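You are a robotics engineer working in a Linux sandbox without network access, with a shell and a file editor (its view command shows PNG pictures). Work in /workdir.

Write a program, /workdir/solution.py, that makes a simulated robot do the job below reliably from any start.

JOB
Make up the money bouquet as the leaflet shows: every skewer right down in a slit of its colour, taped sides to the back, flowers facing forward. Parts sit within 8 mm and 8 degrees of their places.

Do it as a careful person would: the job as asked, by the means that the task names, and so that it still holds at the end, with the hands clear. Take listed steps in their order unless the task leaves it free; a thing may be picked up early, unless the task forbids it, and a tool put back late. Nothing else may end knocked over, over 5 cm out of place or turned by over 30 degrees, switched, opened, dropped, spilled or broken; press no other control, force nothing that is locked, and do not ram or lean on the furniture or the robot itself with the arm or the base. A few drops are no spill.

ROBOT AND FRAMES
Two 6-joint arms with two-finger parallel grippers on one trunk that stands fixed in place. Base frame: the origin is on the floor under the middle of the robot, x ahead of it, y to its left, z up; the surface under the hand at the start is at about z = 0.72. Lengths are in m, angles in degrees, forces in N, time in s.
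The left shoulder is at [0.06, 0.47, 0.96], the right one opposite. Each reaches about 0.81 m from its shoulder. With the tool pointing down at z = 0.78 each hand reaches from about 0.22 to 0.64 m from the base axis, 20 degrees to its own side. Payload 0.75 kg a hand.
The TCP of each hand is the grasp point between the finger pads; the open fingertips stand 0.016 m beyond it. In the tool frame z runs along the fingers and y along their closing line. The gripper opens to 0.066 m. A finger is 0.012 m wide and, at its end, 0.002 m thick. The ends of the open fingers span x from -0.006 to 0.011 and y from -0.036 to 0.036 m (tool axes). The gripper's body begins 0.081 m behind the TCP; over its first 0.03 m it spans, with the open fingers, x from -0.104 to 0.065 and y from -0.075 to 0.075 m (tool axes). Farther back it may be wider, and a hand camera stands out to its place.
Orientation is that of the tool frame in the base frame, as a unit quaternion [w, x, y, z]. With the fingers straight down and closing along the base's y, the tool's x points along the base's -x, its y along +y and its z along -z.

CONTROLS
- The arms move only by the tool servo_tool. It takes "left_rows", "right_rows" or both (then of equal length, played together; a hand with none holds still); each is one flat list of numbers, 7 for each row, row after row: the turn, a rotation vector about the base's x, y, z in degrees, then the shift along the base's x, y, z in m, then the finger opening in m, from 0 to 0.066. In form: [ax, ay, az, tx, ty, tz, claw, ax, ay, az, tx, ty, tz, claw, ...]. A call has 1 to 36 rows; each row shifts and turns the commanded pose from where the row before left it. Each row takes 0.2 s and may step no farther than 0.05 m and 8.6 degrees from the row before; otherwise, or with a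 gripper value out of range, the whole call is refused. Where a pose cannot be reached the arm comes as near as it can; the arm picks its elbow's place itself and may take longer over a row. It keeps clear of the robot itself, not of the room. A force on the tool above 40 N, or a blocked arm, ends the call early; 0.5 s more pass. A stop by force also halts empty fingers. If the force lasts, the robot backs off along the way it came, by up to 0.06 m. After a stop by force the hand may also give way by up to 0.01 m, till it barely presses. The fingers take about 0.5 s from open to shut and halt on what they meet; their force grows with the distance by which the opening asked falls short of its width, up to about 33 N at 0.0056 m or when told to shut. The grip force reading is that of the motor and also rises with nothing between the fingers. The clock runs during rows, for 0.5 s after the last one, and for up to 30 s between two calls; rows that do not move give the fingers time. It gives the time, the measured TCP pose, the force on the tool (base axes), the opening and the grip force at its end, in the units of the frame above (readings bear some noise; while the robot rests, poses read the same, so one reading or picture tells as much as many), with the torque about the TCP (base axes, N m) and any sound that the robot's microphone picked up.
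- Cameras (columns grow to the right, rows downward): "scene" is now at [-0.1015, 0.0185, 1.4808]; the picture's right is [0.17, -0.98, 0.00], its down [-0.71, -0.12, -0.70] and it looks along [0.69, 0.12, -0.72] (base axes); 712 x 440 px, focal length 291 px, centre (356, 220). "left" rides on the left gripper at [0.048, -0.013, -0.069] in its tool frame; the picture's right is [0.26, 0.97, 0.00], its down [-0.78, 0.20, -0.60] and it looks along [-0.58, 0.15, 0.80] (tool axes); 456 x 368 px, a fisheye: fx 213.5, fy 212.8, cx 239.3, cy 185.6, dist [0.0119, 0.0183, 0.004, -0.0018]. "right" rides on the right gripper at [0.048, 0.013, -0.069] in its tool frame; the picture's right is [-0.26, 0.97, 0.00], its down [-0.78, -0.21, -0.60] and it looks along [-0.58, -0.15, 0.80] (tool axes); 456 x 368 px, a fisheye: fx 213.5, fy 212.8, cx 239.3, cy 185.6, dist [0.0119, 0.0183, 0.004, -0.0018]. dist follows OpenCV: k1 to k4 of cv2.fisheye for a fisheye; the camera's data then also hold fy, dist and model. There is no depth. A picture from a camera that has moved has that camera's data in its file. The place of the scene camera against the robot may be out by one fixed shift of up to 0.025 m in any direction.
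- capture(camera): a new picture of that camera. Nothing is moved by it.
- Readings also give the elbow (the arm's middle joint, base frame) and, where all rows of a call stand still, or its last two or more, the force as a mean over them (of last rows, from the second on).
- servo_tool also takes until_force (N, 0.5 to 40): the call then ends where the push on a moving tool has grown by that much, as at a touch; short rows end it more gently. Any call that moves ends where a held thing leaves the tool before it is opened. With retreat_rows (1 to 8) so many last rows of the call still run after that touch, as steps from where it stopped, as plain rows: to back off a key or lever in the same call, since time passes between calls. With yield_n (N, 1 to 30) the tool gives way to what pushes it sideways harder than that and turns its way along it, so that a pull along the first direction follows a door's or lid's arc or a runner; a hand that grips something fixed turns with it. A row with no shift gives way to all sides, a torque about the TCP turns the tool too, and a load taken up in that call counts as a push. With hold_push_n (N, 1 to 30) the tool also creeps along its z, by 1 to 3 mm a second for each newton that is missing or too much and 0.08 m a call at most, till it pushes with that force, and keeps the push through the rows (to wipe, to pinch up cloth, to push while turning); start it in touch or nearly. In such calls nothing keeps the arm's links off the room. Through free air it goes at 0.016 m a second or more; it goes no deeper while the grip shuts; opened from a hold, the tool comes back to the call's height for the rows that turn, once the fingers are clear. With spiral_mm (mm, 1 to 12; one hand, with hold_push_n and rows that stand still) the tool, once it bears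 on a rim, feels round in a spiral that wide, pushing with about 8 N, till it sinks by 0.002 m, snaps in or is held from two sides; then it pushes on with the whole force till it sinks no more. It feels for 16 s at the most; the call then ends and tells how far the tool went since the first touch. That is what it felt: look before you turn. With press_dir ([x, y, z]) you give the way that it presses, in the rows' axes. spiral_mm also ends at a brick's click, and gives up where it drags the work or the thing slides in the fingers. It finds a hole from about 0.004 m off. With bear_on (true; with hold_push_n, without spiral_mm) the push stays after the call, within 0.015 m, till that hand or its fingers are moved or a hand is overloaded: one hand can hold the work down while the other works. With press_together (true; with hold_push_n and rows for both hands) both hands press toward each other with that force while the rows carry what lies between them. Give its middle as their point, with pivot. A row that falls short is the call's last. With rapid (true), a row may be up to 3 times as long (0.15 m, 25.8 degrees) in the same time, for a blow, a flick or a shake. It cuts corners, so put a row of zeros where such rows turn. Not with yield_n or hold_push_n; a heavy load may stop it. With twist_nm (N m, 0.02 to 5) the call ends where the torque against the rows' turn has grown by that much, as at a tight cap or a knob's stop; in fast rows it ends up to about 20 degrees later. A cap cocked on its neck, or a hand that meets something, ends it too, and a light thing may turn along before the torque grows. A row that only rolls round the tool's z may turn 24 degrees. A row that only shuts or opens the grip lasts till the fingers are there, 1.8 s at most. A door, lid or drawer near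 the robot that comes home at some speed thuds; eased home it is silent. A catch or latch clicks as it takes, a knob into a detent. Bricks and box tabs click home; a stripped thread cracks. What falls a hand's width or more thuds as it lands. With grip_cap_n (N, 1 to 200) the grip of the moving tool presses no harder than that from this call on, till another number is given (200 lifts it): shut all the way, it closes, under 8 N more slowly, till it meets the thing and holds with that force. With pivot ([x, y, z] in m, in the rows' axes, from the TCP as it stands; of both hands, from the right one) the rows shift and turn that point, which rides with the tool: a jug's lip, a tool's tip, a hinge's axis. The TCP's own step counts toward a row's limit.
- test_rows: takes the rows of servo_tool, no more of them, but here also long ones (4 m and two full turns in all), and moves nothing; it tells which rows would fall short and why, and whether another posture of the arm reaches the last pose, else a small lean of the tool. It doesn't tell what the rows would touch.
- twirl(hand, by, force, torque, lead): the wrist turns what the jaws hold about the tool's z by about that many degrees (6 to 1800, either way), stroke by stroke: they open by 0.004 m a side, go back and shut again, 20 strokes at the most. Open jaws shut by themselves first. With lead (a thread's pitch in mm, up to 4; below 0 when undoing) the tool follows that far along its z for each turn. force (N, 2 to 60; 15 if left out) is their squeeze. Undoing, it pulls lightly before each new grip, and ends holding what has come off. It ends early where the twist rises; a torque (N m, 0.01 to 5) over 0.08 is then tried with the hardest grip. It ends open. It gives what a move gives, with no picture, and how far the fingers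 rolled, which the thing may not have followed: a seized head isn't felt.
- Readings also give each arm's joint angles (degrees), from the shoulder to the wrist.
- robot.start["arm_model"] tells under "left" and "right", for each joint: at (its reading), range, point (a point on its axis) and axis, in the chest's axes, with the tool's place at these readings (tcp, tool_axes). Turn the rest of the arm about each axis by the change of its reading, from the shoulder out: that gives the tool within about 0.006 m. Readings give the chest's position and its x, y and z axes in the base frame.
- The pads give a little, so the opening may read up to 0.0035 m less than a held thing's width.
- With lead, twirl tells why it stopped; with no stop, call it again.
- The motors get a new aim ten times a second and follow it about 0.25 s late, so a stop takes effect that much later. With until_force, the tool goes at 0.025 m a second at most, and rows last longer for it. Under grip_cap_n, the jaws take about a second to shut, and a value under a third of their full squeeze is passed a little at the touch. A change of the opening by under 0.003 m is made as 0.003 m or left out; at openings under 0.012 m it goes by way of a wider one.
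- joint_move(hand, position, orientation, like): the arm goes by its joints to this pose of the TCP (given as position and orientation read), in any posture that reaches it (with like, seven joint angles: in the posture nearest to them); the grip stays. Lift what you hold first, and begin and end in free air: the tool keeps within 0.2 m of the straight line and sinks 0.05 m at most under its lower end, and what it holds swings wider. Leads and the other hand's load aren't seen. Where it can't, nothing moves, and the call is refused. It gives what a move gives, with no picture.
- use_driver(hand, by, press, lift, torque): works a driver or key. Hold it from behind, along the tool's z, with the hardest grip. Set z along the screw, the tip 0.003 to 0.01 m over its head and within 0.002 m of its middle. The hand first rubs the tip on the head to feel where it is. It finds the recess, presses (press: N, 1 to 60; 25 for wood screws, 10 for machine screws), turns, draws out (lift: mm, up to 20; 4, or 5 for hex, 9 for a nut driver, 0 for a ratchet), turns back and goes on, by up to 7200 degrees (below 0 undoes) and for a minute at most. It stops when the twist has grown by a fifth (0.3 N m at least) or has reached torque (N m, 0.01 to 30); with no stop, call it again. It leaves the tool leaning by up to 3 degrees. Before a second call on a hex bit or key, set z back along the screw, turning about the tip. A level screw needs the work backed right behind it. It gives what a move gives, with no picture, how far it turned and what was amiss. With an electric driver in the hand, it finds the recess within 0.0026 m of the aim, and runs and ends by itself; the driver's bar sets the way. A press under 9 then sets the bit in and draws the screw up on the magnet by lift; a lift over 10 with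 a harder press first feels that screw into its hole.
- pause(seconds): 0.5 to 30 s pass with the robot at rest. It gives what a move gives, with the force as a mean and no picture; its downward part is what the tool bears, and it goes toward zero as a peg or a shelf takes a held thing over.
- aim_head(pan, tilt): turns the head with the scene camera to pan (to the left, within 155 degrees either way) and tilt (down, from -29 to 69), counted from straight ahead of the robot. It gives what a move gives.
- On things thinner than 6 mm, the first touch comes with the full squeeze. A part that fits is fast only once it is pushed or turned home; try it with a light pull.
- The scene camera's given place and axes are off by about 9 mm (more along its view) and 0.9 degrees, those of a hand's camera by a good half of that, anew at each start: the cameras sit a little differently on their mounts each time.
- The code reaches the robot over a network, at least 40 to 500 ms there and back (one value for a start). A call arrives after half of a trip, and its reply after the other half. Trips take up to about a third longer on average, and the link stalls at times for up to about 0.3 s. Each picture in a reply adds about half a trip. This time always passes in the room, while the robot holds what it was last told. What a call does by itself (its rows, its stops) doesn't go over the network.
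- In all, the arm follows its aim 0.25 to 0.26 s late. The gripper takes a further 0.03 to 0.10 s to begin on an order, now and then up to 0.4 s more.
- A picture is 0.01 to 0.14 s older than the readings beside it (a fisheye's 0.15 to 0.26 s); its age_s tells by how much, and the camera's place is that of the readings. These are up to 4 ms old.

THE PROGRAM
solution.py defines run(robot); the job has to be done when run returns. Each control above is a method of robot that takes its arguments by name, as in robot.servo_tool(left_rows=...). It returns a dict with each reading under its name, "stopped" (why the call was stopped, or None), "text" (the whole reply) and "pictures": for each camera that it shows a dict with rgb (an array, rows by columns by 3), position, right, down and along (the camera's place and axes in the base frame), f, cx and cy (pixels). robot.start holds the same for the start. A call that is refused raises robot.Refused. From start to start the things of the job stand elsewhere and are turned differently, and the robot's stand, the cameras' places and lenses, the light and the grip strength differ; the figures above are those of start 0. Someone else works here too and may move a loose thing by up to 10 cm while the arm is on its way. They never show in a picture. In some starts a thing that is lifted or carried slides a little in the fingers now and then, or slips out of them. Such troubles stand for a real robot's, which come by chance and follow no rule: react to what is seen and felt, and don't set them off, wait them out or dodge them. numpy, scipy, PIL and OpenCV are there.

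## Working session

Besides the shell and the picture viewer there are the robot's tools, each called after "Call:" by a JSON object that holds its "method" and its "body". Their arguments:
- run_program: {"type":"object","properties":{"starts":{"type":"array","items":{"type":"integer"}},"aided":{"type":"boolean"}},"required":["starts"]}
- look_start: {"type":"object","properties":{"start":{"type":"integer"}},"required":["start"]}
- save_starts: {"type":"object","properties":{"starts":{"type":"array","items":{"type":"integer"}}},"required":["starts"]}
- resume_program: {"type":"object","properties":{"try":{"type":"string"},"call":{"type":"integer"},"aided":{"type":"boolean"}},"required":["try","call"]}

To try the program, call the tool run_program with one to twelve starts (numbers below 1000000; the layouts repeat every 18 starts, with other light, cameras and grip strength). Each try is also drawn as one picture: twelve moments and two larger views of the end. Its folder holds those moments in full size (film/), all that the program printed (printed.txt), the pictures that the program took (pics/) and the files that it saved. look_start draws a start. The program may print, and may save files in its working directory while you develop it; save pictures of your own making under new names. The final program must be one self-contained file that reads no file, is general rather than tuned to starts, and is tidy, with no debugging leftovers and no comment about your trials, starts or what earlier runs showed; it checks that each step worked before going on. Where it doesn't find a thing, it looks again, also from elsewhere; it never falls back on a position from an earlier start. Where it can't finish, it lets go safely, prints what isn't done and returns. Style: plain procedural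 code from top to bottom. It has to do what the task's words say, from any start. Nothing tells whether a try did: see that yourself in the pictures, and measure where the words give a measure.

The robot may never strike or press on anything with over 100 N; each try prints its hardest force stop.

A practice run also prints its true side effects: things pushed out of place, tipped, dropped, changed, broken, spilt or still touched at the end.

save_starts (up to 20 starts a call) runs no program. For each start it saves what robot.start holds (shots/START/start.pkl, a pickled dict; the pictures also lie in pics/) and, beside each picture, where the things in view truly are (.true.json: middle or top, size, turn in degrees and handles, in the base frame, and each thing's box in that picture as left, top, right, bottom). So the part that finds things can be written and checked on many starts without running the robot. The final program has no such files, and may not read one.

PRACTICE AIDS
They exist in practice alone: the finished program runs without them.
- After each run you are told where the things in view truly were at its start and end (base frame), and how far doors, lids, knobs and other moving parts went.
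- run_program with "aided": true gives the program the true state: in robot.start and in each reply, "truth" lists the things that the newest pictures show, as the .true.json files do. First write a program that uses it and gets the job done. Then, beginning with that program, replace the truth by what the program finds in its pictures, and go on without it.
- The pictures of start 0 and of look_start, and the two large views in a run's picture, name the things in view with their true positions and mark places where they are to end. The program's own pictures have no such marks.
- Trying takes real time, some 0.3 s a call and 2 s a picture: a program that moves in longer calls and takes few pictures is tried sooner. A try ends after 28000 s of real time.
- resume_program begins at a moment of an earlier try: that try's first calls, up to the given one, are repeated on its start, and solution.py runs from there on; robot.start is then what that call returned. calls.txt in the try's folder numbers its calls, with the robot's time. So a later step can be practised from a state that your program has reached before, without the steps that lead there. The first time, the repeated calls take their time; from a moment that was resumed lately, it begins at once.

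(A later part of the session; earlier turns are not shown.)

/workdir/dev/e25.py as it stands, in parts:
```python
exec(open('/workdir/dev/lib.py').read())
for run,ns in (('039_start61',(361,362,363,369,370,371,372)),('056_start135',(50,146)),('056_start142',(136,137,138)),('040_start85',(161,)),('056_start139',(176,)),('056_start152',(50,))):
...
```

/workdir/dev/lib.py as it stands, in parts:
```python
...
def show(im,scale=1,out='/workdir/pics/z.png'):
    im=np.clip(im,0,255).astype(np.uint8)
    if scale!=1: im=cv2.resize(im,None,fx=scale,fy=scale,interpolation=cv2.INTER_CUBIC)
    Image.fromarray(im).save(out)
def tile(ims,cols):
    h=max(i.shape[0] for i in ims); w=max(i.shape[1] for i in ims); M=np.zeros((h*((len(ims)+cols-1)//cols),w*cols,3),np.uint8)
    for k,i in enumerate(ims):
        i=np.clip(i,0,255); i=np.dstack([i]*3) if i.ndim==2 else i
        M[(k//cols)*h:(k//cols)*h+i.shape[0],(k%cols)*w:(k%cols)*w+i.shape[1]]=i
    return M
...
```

View /workdir/pics/z1.png

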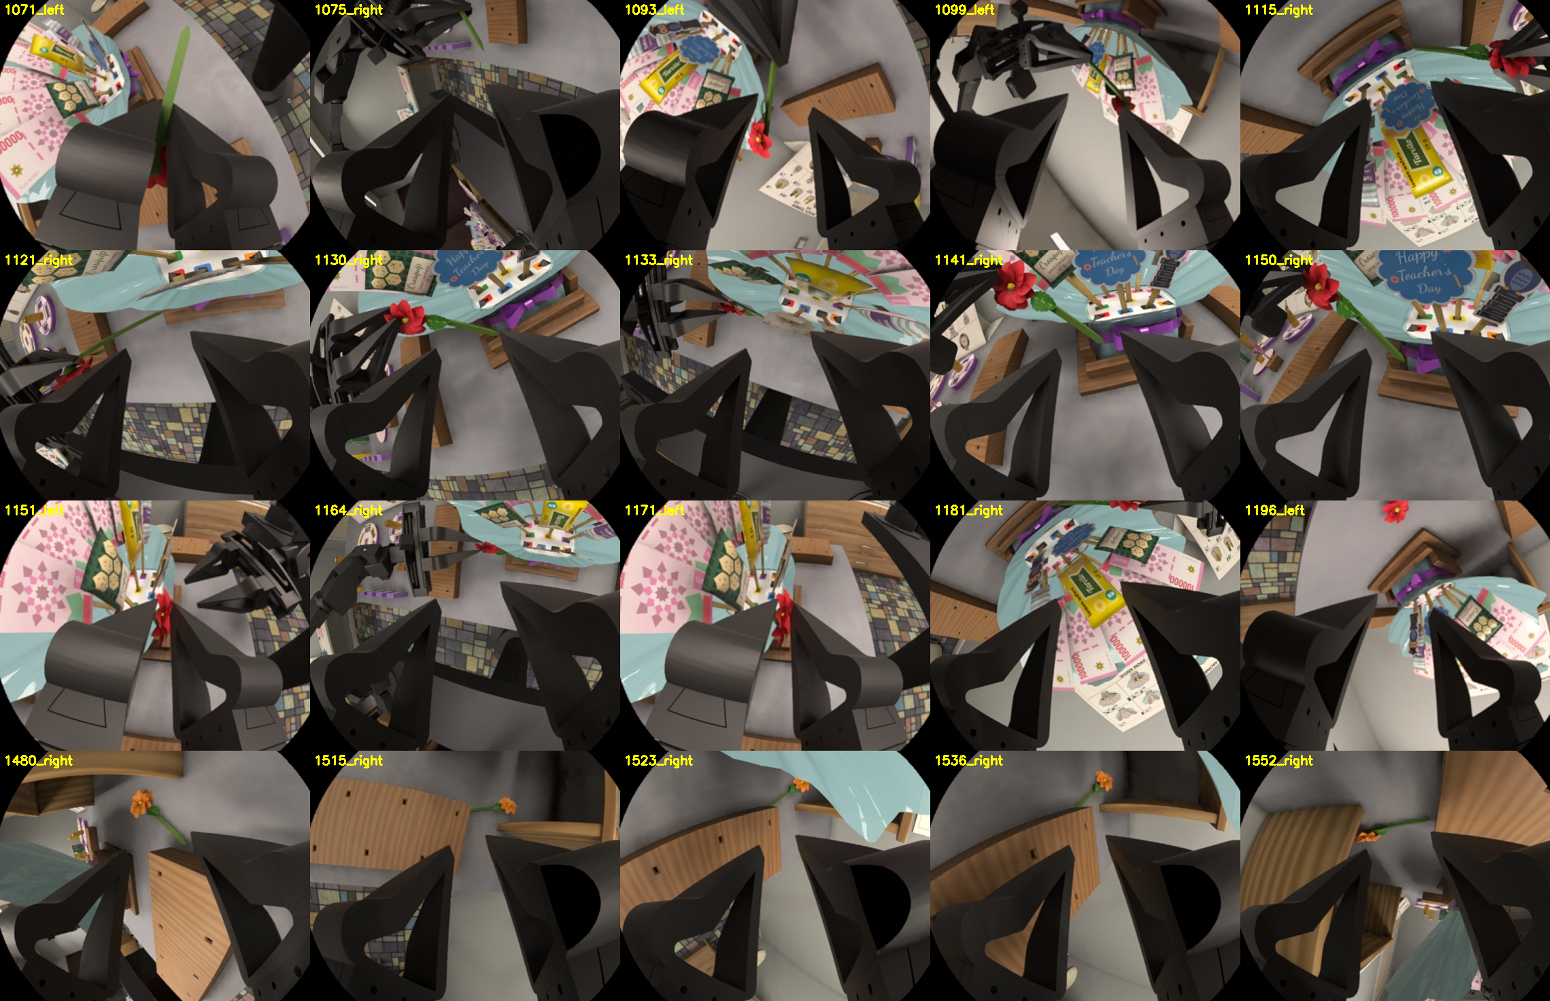

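View /workdir/pics/z.png

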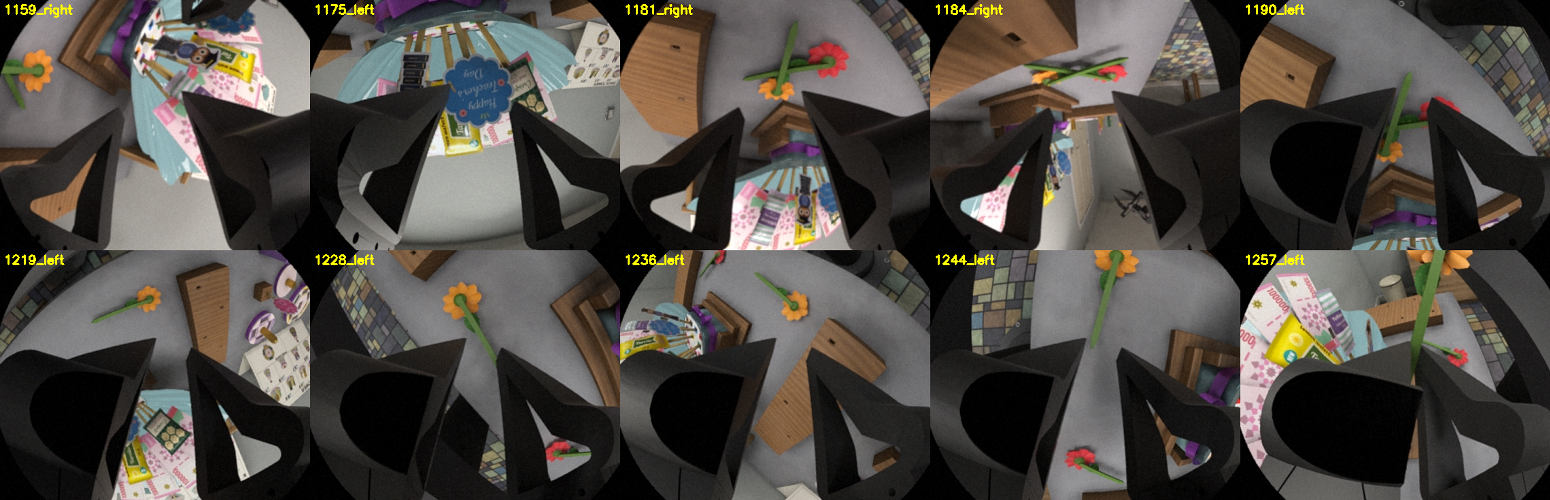

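Call:
{"method": "run_program", "body": {"starts": [234,235,236,237,238,239]}}

```text
start 234: the program ran to its end; ended at 2862 s after 1168 calls; force stops 0; side effects: none; picture: runs/074_start234/film.png
truly, at the start (base frame, m): banknote on a skewer middle [0.342, 0.255, 0.849], turned -90.0 degrees; banknote on a skewer middle [0.402, 0.3, 0.849], turned -90.0 degrees; banknote on a skewer middle [0.462, 0.255, 0.849], turned -90.0 degrees; banknote on a skewer middle [0.522, 0.3, 0.849], turned -90.0 degrees; banknote on a skewer middle [0.582, 0.255, 0.849], turned -90.0 degrees; yellow wafers on a skewer middle [0.578, -0.205, 0.82], turned -90.0 degrees; green crackers on a skewer middle [0.538, -0.28, 0.809], turned -90.0 degrees; purple sweet on a skewer middle [0.498, -0.205, 0.818], turned -90.0 degrees; blue greeting on a skewer middle [0.464, -0.28, 0.792], turned -90.0 degrees; black owl on a skewer middle [0.424, -0.205, 0.798], turned -90.0 degrees; red silk daisy middle [0.286, -0.156, 0.728], turned 157.0 degrees; orange silk daisy middle [0.341, -0.103, 0.728], turned -139.0 degrees; wrapped foot with marked slits middle [0.535, 0.02, 0.868], turned -90.0 degrees; pink thank-you topper middle [0.425, 0.456, 0.78], turned -90.0 degrees; purple sweet carton middle [0.32, 0.46, 0.755], turned -90.0 degrees; bouquet leaflet middle [0.786, 0.02, 1.069], turned -90.0 degrees
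truly, at the end (base frame, m): banknote on a skewer middle [0.542, 0.02, 0.885], turned -90.0 degrees; banknote on a skewer middle [0.534, 0.067, 0.881], turned -87.0 degrees; banknote on a skewer middle [0.534, -0.025, 0.881], turned -93.0 degrees; banknote on a skewer middle [0.525, 0.109, 0.872], turned -83.0 degrees; banknote on a skewer middle [0.525, -0.068, 0.872], turned -97.0 degrees; yellow wafers on a skewer middle [0.481, 0.02, 0.859], turned -90.0 degrees; green crackers on a skewer middle [0.481, 0.077, 0.843], turned -90.0 degrees; purple sweet on a skewer middle [0.481, -0.038, 0.852], turned -90.0 degrees; blue greeting on a skewer middle [0.453, 0.037, 0.828], turned -92.0 degrees; black owl on a skewer middle [0.452, -0.006, 0.833], turned -85.0 degrees; red silk daisy middle [0.453, 0.076, 0.816], turned -101.0 degrees; orange silk daisy middle [0.453, -0.035, 0.815], turned -78.0 degrees; pink thank-you topper middle [0.425, 0.456, 0.78], turned -90.0 degrees; purple sweet carton middle [0.32, 0.46, 0.755], turned -90.0 degrees; purple sweet carton middle [0.32, 0.53, 0.755], turned -90.0 degrees; purple sweet carton middle [0.32, 0.6, 0.755], turned -90.0 degrees
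the bouquet is made up

start 235: the program ran to its end; ended at 2656 s after 1306 calls; force stops 1, the hardest at 43 N; side effects: none; picture: runs/074_start235/film.png
truly, at the start (base frame, m): banknote on a skewer middle [0.392, 0.155, 0.849], turned -90.0 degrees; banknote on a skewer middle [0.452, 0.2, 0.849], turned -90.0 degrees; banknote on a skewer middle [0.512, 0.155, 0.849], turned -90.0 degrees; banknote on a skewer middle [0.572, 0.2, 0.849], turned -90.0 degrees; banknote on a skewer middle [0.632, 0.155, 0.849], turned -90.0 degrees; yellow wafers on a skewer middle [0.627, -0.305, 0.82], turned -90.0 degrees; green crackers on a skewer middle [0.588, -0.38, 0.809], turned -90.0 degrees; purple sweet on a skewer middle [0.547, -0.305, 0.818], turned -90.0 degrees; blue greeting on a skewer middle [0.514, -0.38, 0.792], turned -90.0 degrees; black owl on a skewer middle [0.474, -0.305, 0.798], turned -90.0 degrees; red silk daisy middle [0.425, -0.176, 0.728], turned -11.0 degrees; orange silk daisy middle [0.353, -0.079, 0.728], turned -118.0 degrees; wrapped foot with marked slits middle [0.585, -0.08, 0.868], turned -90.0 degrees; pink thank-you topper middle [0.476, 0.356, 0.78], turned -90.0 degrees; purple sweet carton middle [0.37, 0.36, 0.755], turned -90.0 degrees; purple sweet carton middle [0.37, 0.43, 0.755], turned -90.0 degrees
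truly, at the end (base frame, m): banknote on a skewer middle [0.592, -0.081, 0.885], turned -90.0 degrees; banknote on a skewer middle [0.584, -0.033, 0.881], turned -87.0 degrees; banknote on a skewer middle [0.584, -0.125, 0.881], turned -93.0 degrees; banknote on a skewer middle [0.575, 0.009, 0.872], turned -83.0 degrees; banknote on a skewer middle [0.575, -0.168, 0.872], turned -97.0 degrees; yellow wafers on a skewer middle [0.531, -0.081, 0.859], turned -90.0 degrees; green crackers on a skewer middle [0.53, -0.023, 0.843], turned -90.0 degrees; purple sweet on a skewer middle [0.531, -0.138, 0.852], turned -90.0 degrees; blue greeting on a skewer middle [0.503, -0.063, 0.828], turned -92.0 degrees; black owl on a skewer middle [0.502, -0.106, 0.833], turned -85.0 degrees; red silk daisy middle [0.503, -0.024, 0.816], turned -101.0 degrees; orange silk daisy middle [0.503, -0.135, 0.815], turned -78.0 degrees; purple sweet carton middle [0.37, 0.43, 0.755], turned -90.0 degrees; purple sweet carton middle [0.37, 0.5, 0.755], turned -90.0 degrees; pink thank-you topper middle [0.476, 0.356, 0.78], turned -90.0 degrees; purple sweet carton middle [0.37, 0.36, 0.755], turned -90.0 degrees
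the bouquet is made up

start 236: the program ran to its end; ended at 2354 s after 1199 calls; force stops 0; side effects: none; picture: runs/074_start236/film.png
truly, at the start (base frame, m): banknote on a skewer middle [0.292, 0.255, 0.849], turned -90.0 degrees; banknote on a skewer middle [0.352, 0.3, 0.849], turned -90.0 degrees; banknote on a skewer middle [0.412, 0.255, 0.849], turned -90.0 degrees; banknote on a skewer middle [0.472, 0.3, 0.849], turned -90.0 degrees; banknote on a skewer middle [0.532, 0.255, 0.849], turned -90.0 degrees; yellow wafers on a skewer middle [0.527, -0.205, 0.82], turned -90.0 degrees; green crackers on a skewer middle [0.488, -0.28, 0.809], turned -90.0 degrees; purple sweet on a skewer middle [0.447, -0.205, 0.818], turned -90.0 degrees; blue greeting on a skewer middle [0.414, -0.28, 0.792], turned -90.0 degrees; black owl on a skewer middle [0.374, -0.205, 0.798], turned -90.0 degrees; red silk daisy middle [0.256, -0.14, 0.728], turned 117.0 degrees; orange silk daisy middle [0.306, 0.007, 0.728], turned -112.0 degrees; wrapped foot with marked slits middle [0.485, 0.02, 0.868], turned -90.0 degrees; pink thank-you topper middle [0.376, 0.456, 0.78], turned -90.0 degrees; purple sweet carton middle [0.27, 0.46, 0.755], turned -90.0 degrees; bouquet leaflet middle [0.736, 0.02, 1.069], turned -90.0 degrees
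truly, at the end (base frame, m): banknote on a skewer middle [0.492, 0.02, 0.885], turned -90.0 degrees; banknote on a skewer middle [0.484, 0.066, 0.881], turned -87.0 degrees; banknote on a skewer middle [0.484, -0.026, 0.881], turned -94.0 degrees; banknote on a skewer middle [0.475, 0.109, 0.872], turned -83.0 degrees; banknote on a skewer middle [0.474, -0.068, 0.872], turned -97.0 degrees; yellow wafers on a skewer middle [0.431, 0.019, 0.859], turned -90.0 degrees; green crackers on a skewer middle [0.43, 0.077, 0.843], turned -90.0 degrees; purple sweet on a skewer middle [0.43, -0.038, 0.852], turned -91.0 degrees; blue greeting on a skewer middle [0.403, 0.037, 0.828], turned -92.0 degrees; black owl on a skewer middle [0.401, -0.007, 0.833], turned -86.0 degrees; red silk daisy middle [0.403, 0.076, 0.816], turned -102.0 degrees; orange silk daisy middle [0.403, -0.035, 0.815], turned -78.0 degrees; pink thank-you topper middle [0.376, 0.456, 0.78], turned -90.0 degrees; purple sweet carton middle [0.27, 0.46, 0.755], turned -90.0 degrees; purple sweet carton middle [0.27, 0.53, 0.755], turned -90.0 degrees; purple sweet carton middle [0.27, 0.6, 0.755], turned -90.0 degrees
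the bouquet is made up

start 237: the program ran to its end; ended at 3360 s after 1613 calls; force stops 0; side effects: none; picture: runs/074_start237/film.png
truly, at the start (base frame, m): banknote on a skewer middle [0.342, 0.105, 0.849], turned -90.0 degrees; banknote on a skewer middle [0.402, 0.15, 0.849], turned -90.0 degrees; banknote on a skewer middle [0.462, 0.105, 0.849], turned -90.0 degrees; banknote on a skewer middle [0.522, 0.15, 0.849], turned -90.0 degrees; banknote on a skewer middle [0.582, 0.105, 0.849], turned -90.0 degrees; yellow wafers on a skewer middle [0.577, -0.355, 0.82], turned -90.0 degrees; green crackers on a skewer middle [0.538, -0.43, 0.809], turned -90.0 degrees; purple sweet on a skewer middle [0.497, -0.355, 0.818], turned -90.0 degrees; blue greeting on a skewer middle [0.464, -0.43, 0.792], turned -90.0 degrees; black owl on a skewer middle [0.424, -0.355, 0.798], turned -90.0 degrees; red silk daisy middle [0.346, -0.274, 0.728], turned 32.0 degrees; orange silk daisy middle [0.337, -0.087, 0.728], turned -164.0 degrees; wrapped foot with marked slits middle [0.535, -0.13, 0.868], turned -90.0 degrees; pink thank-you topper middle [0.426, 0.306, 0.78], turned -90.0 degrees; purple sweet carton middle [0.32, 0.31, 0.755], turned -90.0 degrees; purple sweet carton middle [0.32, 0.38, 0.755], turned -90.0 degrees
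truly, at the end (base frame, m): banknote on a skewer middle [0.542, -0.13, 0.885], turned -89.0 degrees; banknote on a skewer middle [0.533, -0.083, 0.881], turned -86.0 degrees; banknote on a skewer middle [0.534, -0.175, 0.881], turned -93.0 degrees; banknote on a skewer middle [0.523, -0.041, 0.872], turned -82.0 degrees; banknote on a skewer middle [0.525, -0.218, 0.872], turned -97.0 degrees; yellow wafers on a skewer middle [0.481, -0.129, 0.859], turned -89.0 degrees; green crackers on a skewer middle [0.479, -0.073, 0.843], turned -89.0 degrees; purple sweet on a skewer middle [0.481, -0.188, 0.852], turned -90.0 degrees; blue greeting on a skewer middle [0.452, -0.114, 0.828], turned -91.0 degrees; black owl on a skewer middle [0.452, -0.157, 0.833], turned -85.0 degrees; red silk daisy middle [0.452, -0.075, 0.816], turned -101.0 degrees; orange silk daisy middle [0.453, -0.187, 0.817], turned -77.0 degrees; purple sweet carton middle [0.32, 0.45, 0.755], turned -90.0 degrees; purple sweet carton middle [0.32, 0.52, 0.755], turned -90.0 degrees; purple sweet carton middle [0.32, 0.38, 0.755], turned -90.0 degrees; pink thank-you topper middle [0.426, 0.306, 0.78], turned -90.0 degrees
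pink slit: no free way for the right arm
orange slit: it has moved in the fingers
the bouquet is made up

start 238: the program ran to its end; ended at 2484 s after 1227 calls; force stops 0; side effects: none; picture: runs/074_start238/film.png
truly, at the start (base frame, m): banknote on a skewer middle [0.292, 0.205, 0.849], turned -90.0 degrees; banknote on a skewer middle [0.352, 0.25, 0.849], turned -90.0 degrees; banknote on a skewer middle [0.412, 0.205, 0.849], turned -90.0 degrees; banknote on a skewer middle [0.472, 0.25, 0.849], turned -90.0 degrees; banknote on a skewer middle [0.532, 0.205, 0.849], turned -90.0 degrees; yellow wafers on a skewer middle [0.527, -0.255, 0.82], turned -90.0 degrees; green crackers on a skewer middle [0.488, -0.33, 0.809], turned -90.0 degrees; purple sweet on a skewer middle [0.447, -0.255, 0.818], turned -90.0 degrees; blue greeting on a skewer middle [0.414, -0.33, 0.792], turned -90.0 degrees; black owl on a skewer middle [0.374, -0.255, 0.798], turned -90.0 degrees; red silk daisy middle [0.321, -0.336, 0.762], turned 121.0 degrees; orange silk daisy middle [0.305, -0.007, 0.728], turned -176.0 degrees; wrapped foot with marked slits middle [0.485, -0.03, 0.868], turned -90.0 degrees; bouquet leaflet middle [0.741, -0.028, 1.069], turned -90.0 degrees
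truly, at the end (base frame, m): banknote on a skewer middle [0.492, -0.03, 0.885], turned -91.0 degrees; banknote on a skewer middle [0.484, 0.016, 0.881], turned -87.0 degrees; banknote on a skewer middle [0.483, -0.076, 0.881], turned -94.0 degrees; banknote on a skewer middle [0.475, 0.058, 0.872], turned -84.0 degrees; banknote on a skewer middle [0.473, -0.119, 0.872], turned -98.0 degrees; yellow wafers on a skewer middle [0.431, -0.031, 0.859], turned -91.0 degrees; green crackers on a skewer middle [0.431, 0.027, 0.843], turned -90.0 degrees; purple sweet on a skewer middle [0.429, -0.088, 0.852], turned -91.0 degrees; blue greeting on a skewer middle [0.403, -0.013, 0.828], turned -93.0 degrees; black owl on a skewer middle [0.401, -0.056, 0.833], turned -86.0 degrees; red silk daisy middle [0.403, 0.026, 0.816], turned -102.0 degrees; orange silk daisy middle [0.402, -0.085, 0.815], turned -78.0 degrees; pink thank-you topper middle [0.376, 0.406, 0.78], turned -90.0 degrees; purple sweet carton middle [0.27, 0.48, 0.755], turned -90.0 degrees; purple sweet carton middle [0.27, 0.41, 0.755], turned -90.0 degrees; purple sweet carton middle [0.27, 0.55, 0.755], turned -90.0 degrees
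pink slit: the grasp is out of reach
the bouquet is made up

start 239: the program ran to its end; ended at 2288 s after 1094 calls; force stops 0; side effects: none; picture: runs/074_start239/film.png
truly, at the start (base frame, m): banknote on a skewer middle [0.342, 0.255, 0.849], turned -90.0 degrees; banknote on a skewer middle [0.402, 0.3, 0.849], turned -90.0 degrees; banknote on a skewer middle [0.462, 0.255, 0.849], turned -90.0 degrees; banknote on a skewer middle [0.522, 0.3, 0.849], turned -90.0 degrees; banknote on a skewer middle [0.582, 0.255, 0.849], turned -90.0 degrees; yellow wafers on a skewer middle [0.577, -0.205, 0.82], turned -90.0 degrees; green crackers on a skewer middle [0.538, -0.28, 0.809], turned -90.0 degrees; purple sweet on a skewer middle [0.497, -0.205, 0.818], turned -90.0 degrees; blue greeting on a skewer middle [0.464, -0.28, 0.792], turned -90.0 degrees; black owl on a skewer middle [0.424, -0.205, 0.798], turned -90.0 degrees; red silk daisy middle [0.262, -0.122, 0.728], turned 16.0 degrees; orange silk daisy middle [0.338, -0.092, 0.728], turned -144.0 degrees; wrapped foot with marked slits middle [0.535, 0.02, 0.868], turned -90.0 degrees
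truly, at the end (base frame, m): banknote on a skewer middle [0.542, 0.019, 0.885], turned -91.0 degrees; banknote on a skewer middle [0.534, 0.065, 0.881], turned -87.0 degrees; banknote on a skewer middle [0.533, -0.027, 0.881], turned -94.0 degrees; banknote on a skewer middle [0.525, 0.108, 0.872], turned -84.0 degrees; banknote on a skewer middle [0.523, -0.069, 0.872], turned -98.0 degrees; yellow wafers on a skewer middle [0.481, 0.019, 0.859], turned -91.0 degrees; green crackers on a skewer middle [0.482, 0.077, 0.843], turned -90.0 degrees; purple sweet on a skewer middle [0.481, -0.038, 0.852], turned -91.0 degrees; blue greeting on a skewer middle [0.453, 0.037, 0.828], turned -93.0 degrees; black owl on a skewer middle [0.451, -0.007, 0.833], turned -86.0 degrees; red silk daisy middle [0.453, 0.075, 0.816], turned -102.0 degrees; orange silk daisy middle [0.451, -0.036, 0.816], turned -79.0 degrees; pink thank-you topper middle [0.426, 0.456, 0.78], turned -90.0 degrees; purple sweet carton middle [0.32, 0.46, 0.755], turned -90.0 degrees; purple sweet carton middle [0.32, 0.53, 0.755], turned -90.0 degrees; purple sweet carton middle [0.32, 0.6, 0.755], turned -90.0 degrees
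the bouquet is made up
```

```bash
cd /workdir; cmp solution.py bak/solution_073.py && cmp solution.py runs/074_start239/solution.py && echo "final file = tested file"; python3 dev/static.py; grep -nE "open\(|pickle|truth|imwrite|TODO|debug" solution.py; python3 - <<'E'
exec(open('/workdir/dev/lib.py').read())
ims=[]
for s in range(222,240):
    f=sorted(glob.glob('/workdir/runs/07[34]_start%d/film/*'%s))
    im=np.array(Image.open(f[-1]).convert('RGB')); a=im.astype(int)
    m=((a[...,1]-a[...,0]>22)&(a[...,2]-a[...,0]>22)&(a[...,1]>130)).astype(np.uint8)
    m=cv2.morphologyEx(m,cv2.MORPH_CLOSE,np.ones((9,9)))
    n,l,st,_=cv2.connectedComponentsWithStats(m); x,y,w,h,_=st[1+st[1:,4].argmax()]
    c=cv2.resize(im[y+h+6-int(.8*w):y+h+6,x:x+w],(325,260),interpolation=cv2.INTER_CUBIC)
    cv2.putText(c,str(s),(5,20),0,0.7,(0,0,0),2); ims.append(c)
show(tile(ims+[0*ims[0]]*2,5),1.0)
E
```

```text
final file = tested file
unused top ['run'] dups []
lines 2472 longest 139
[]
```

View /workdir/pics/z.png

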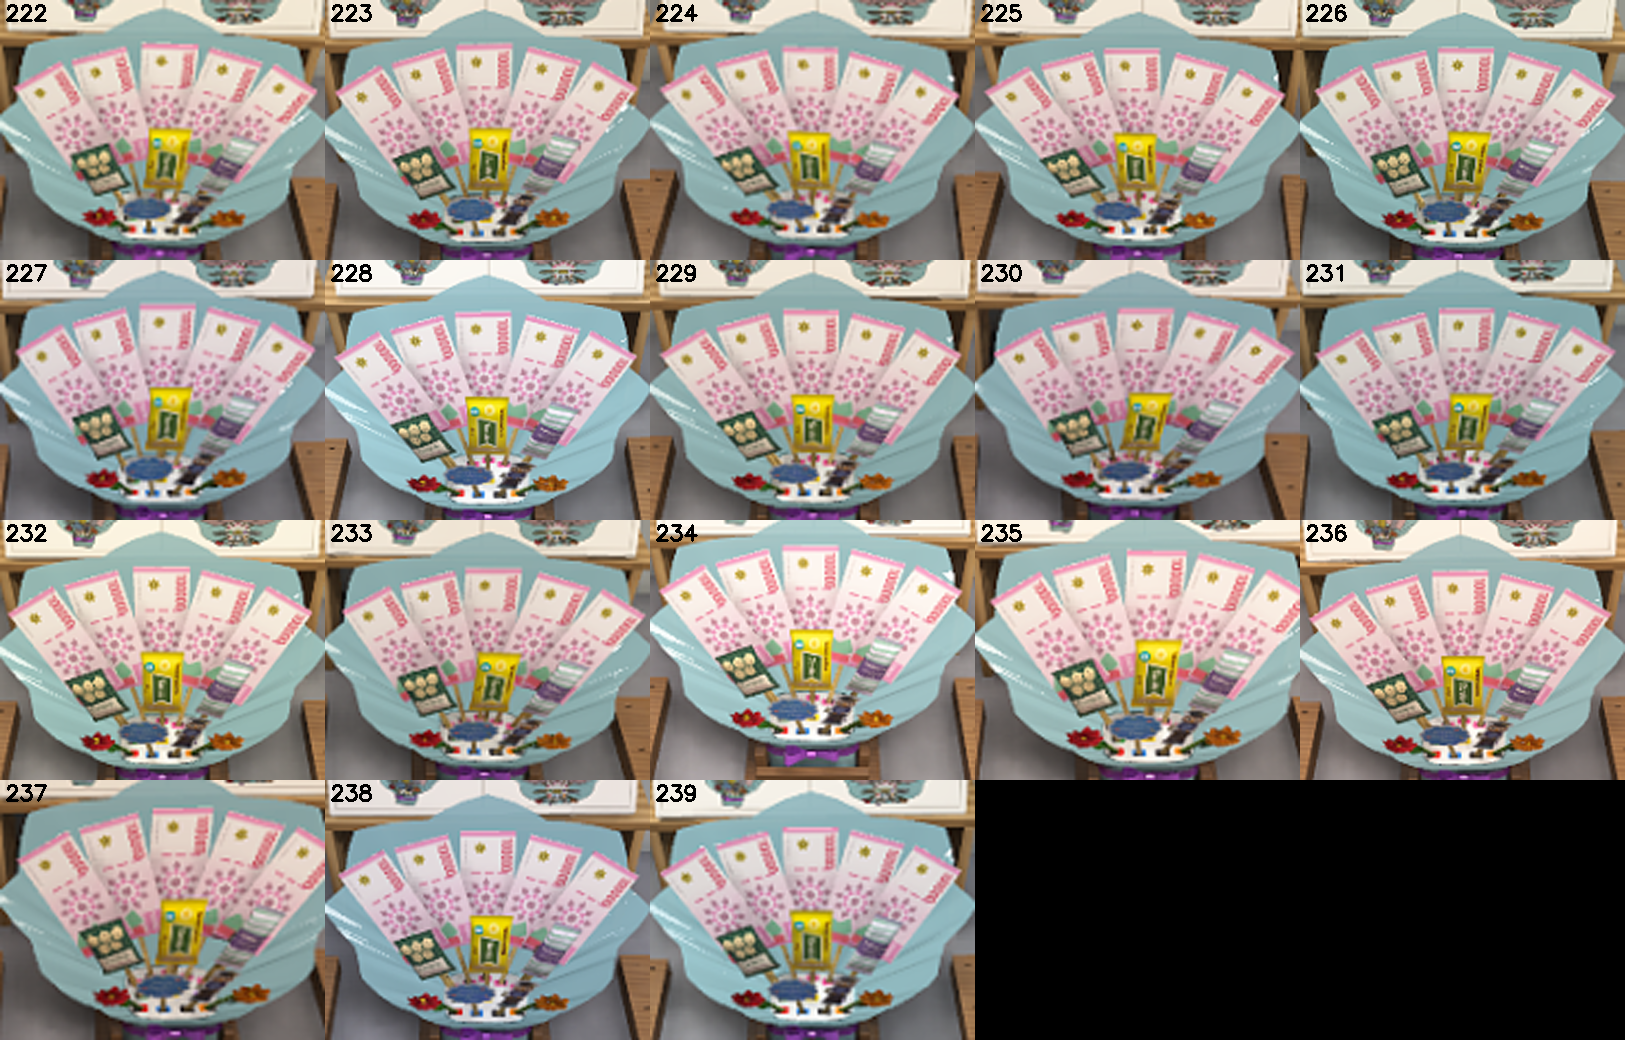

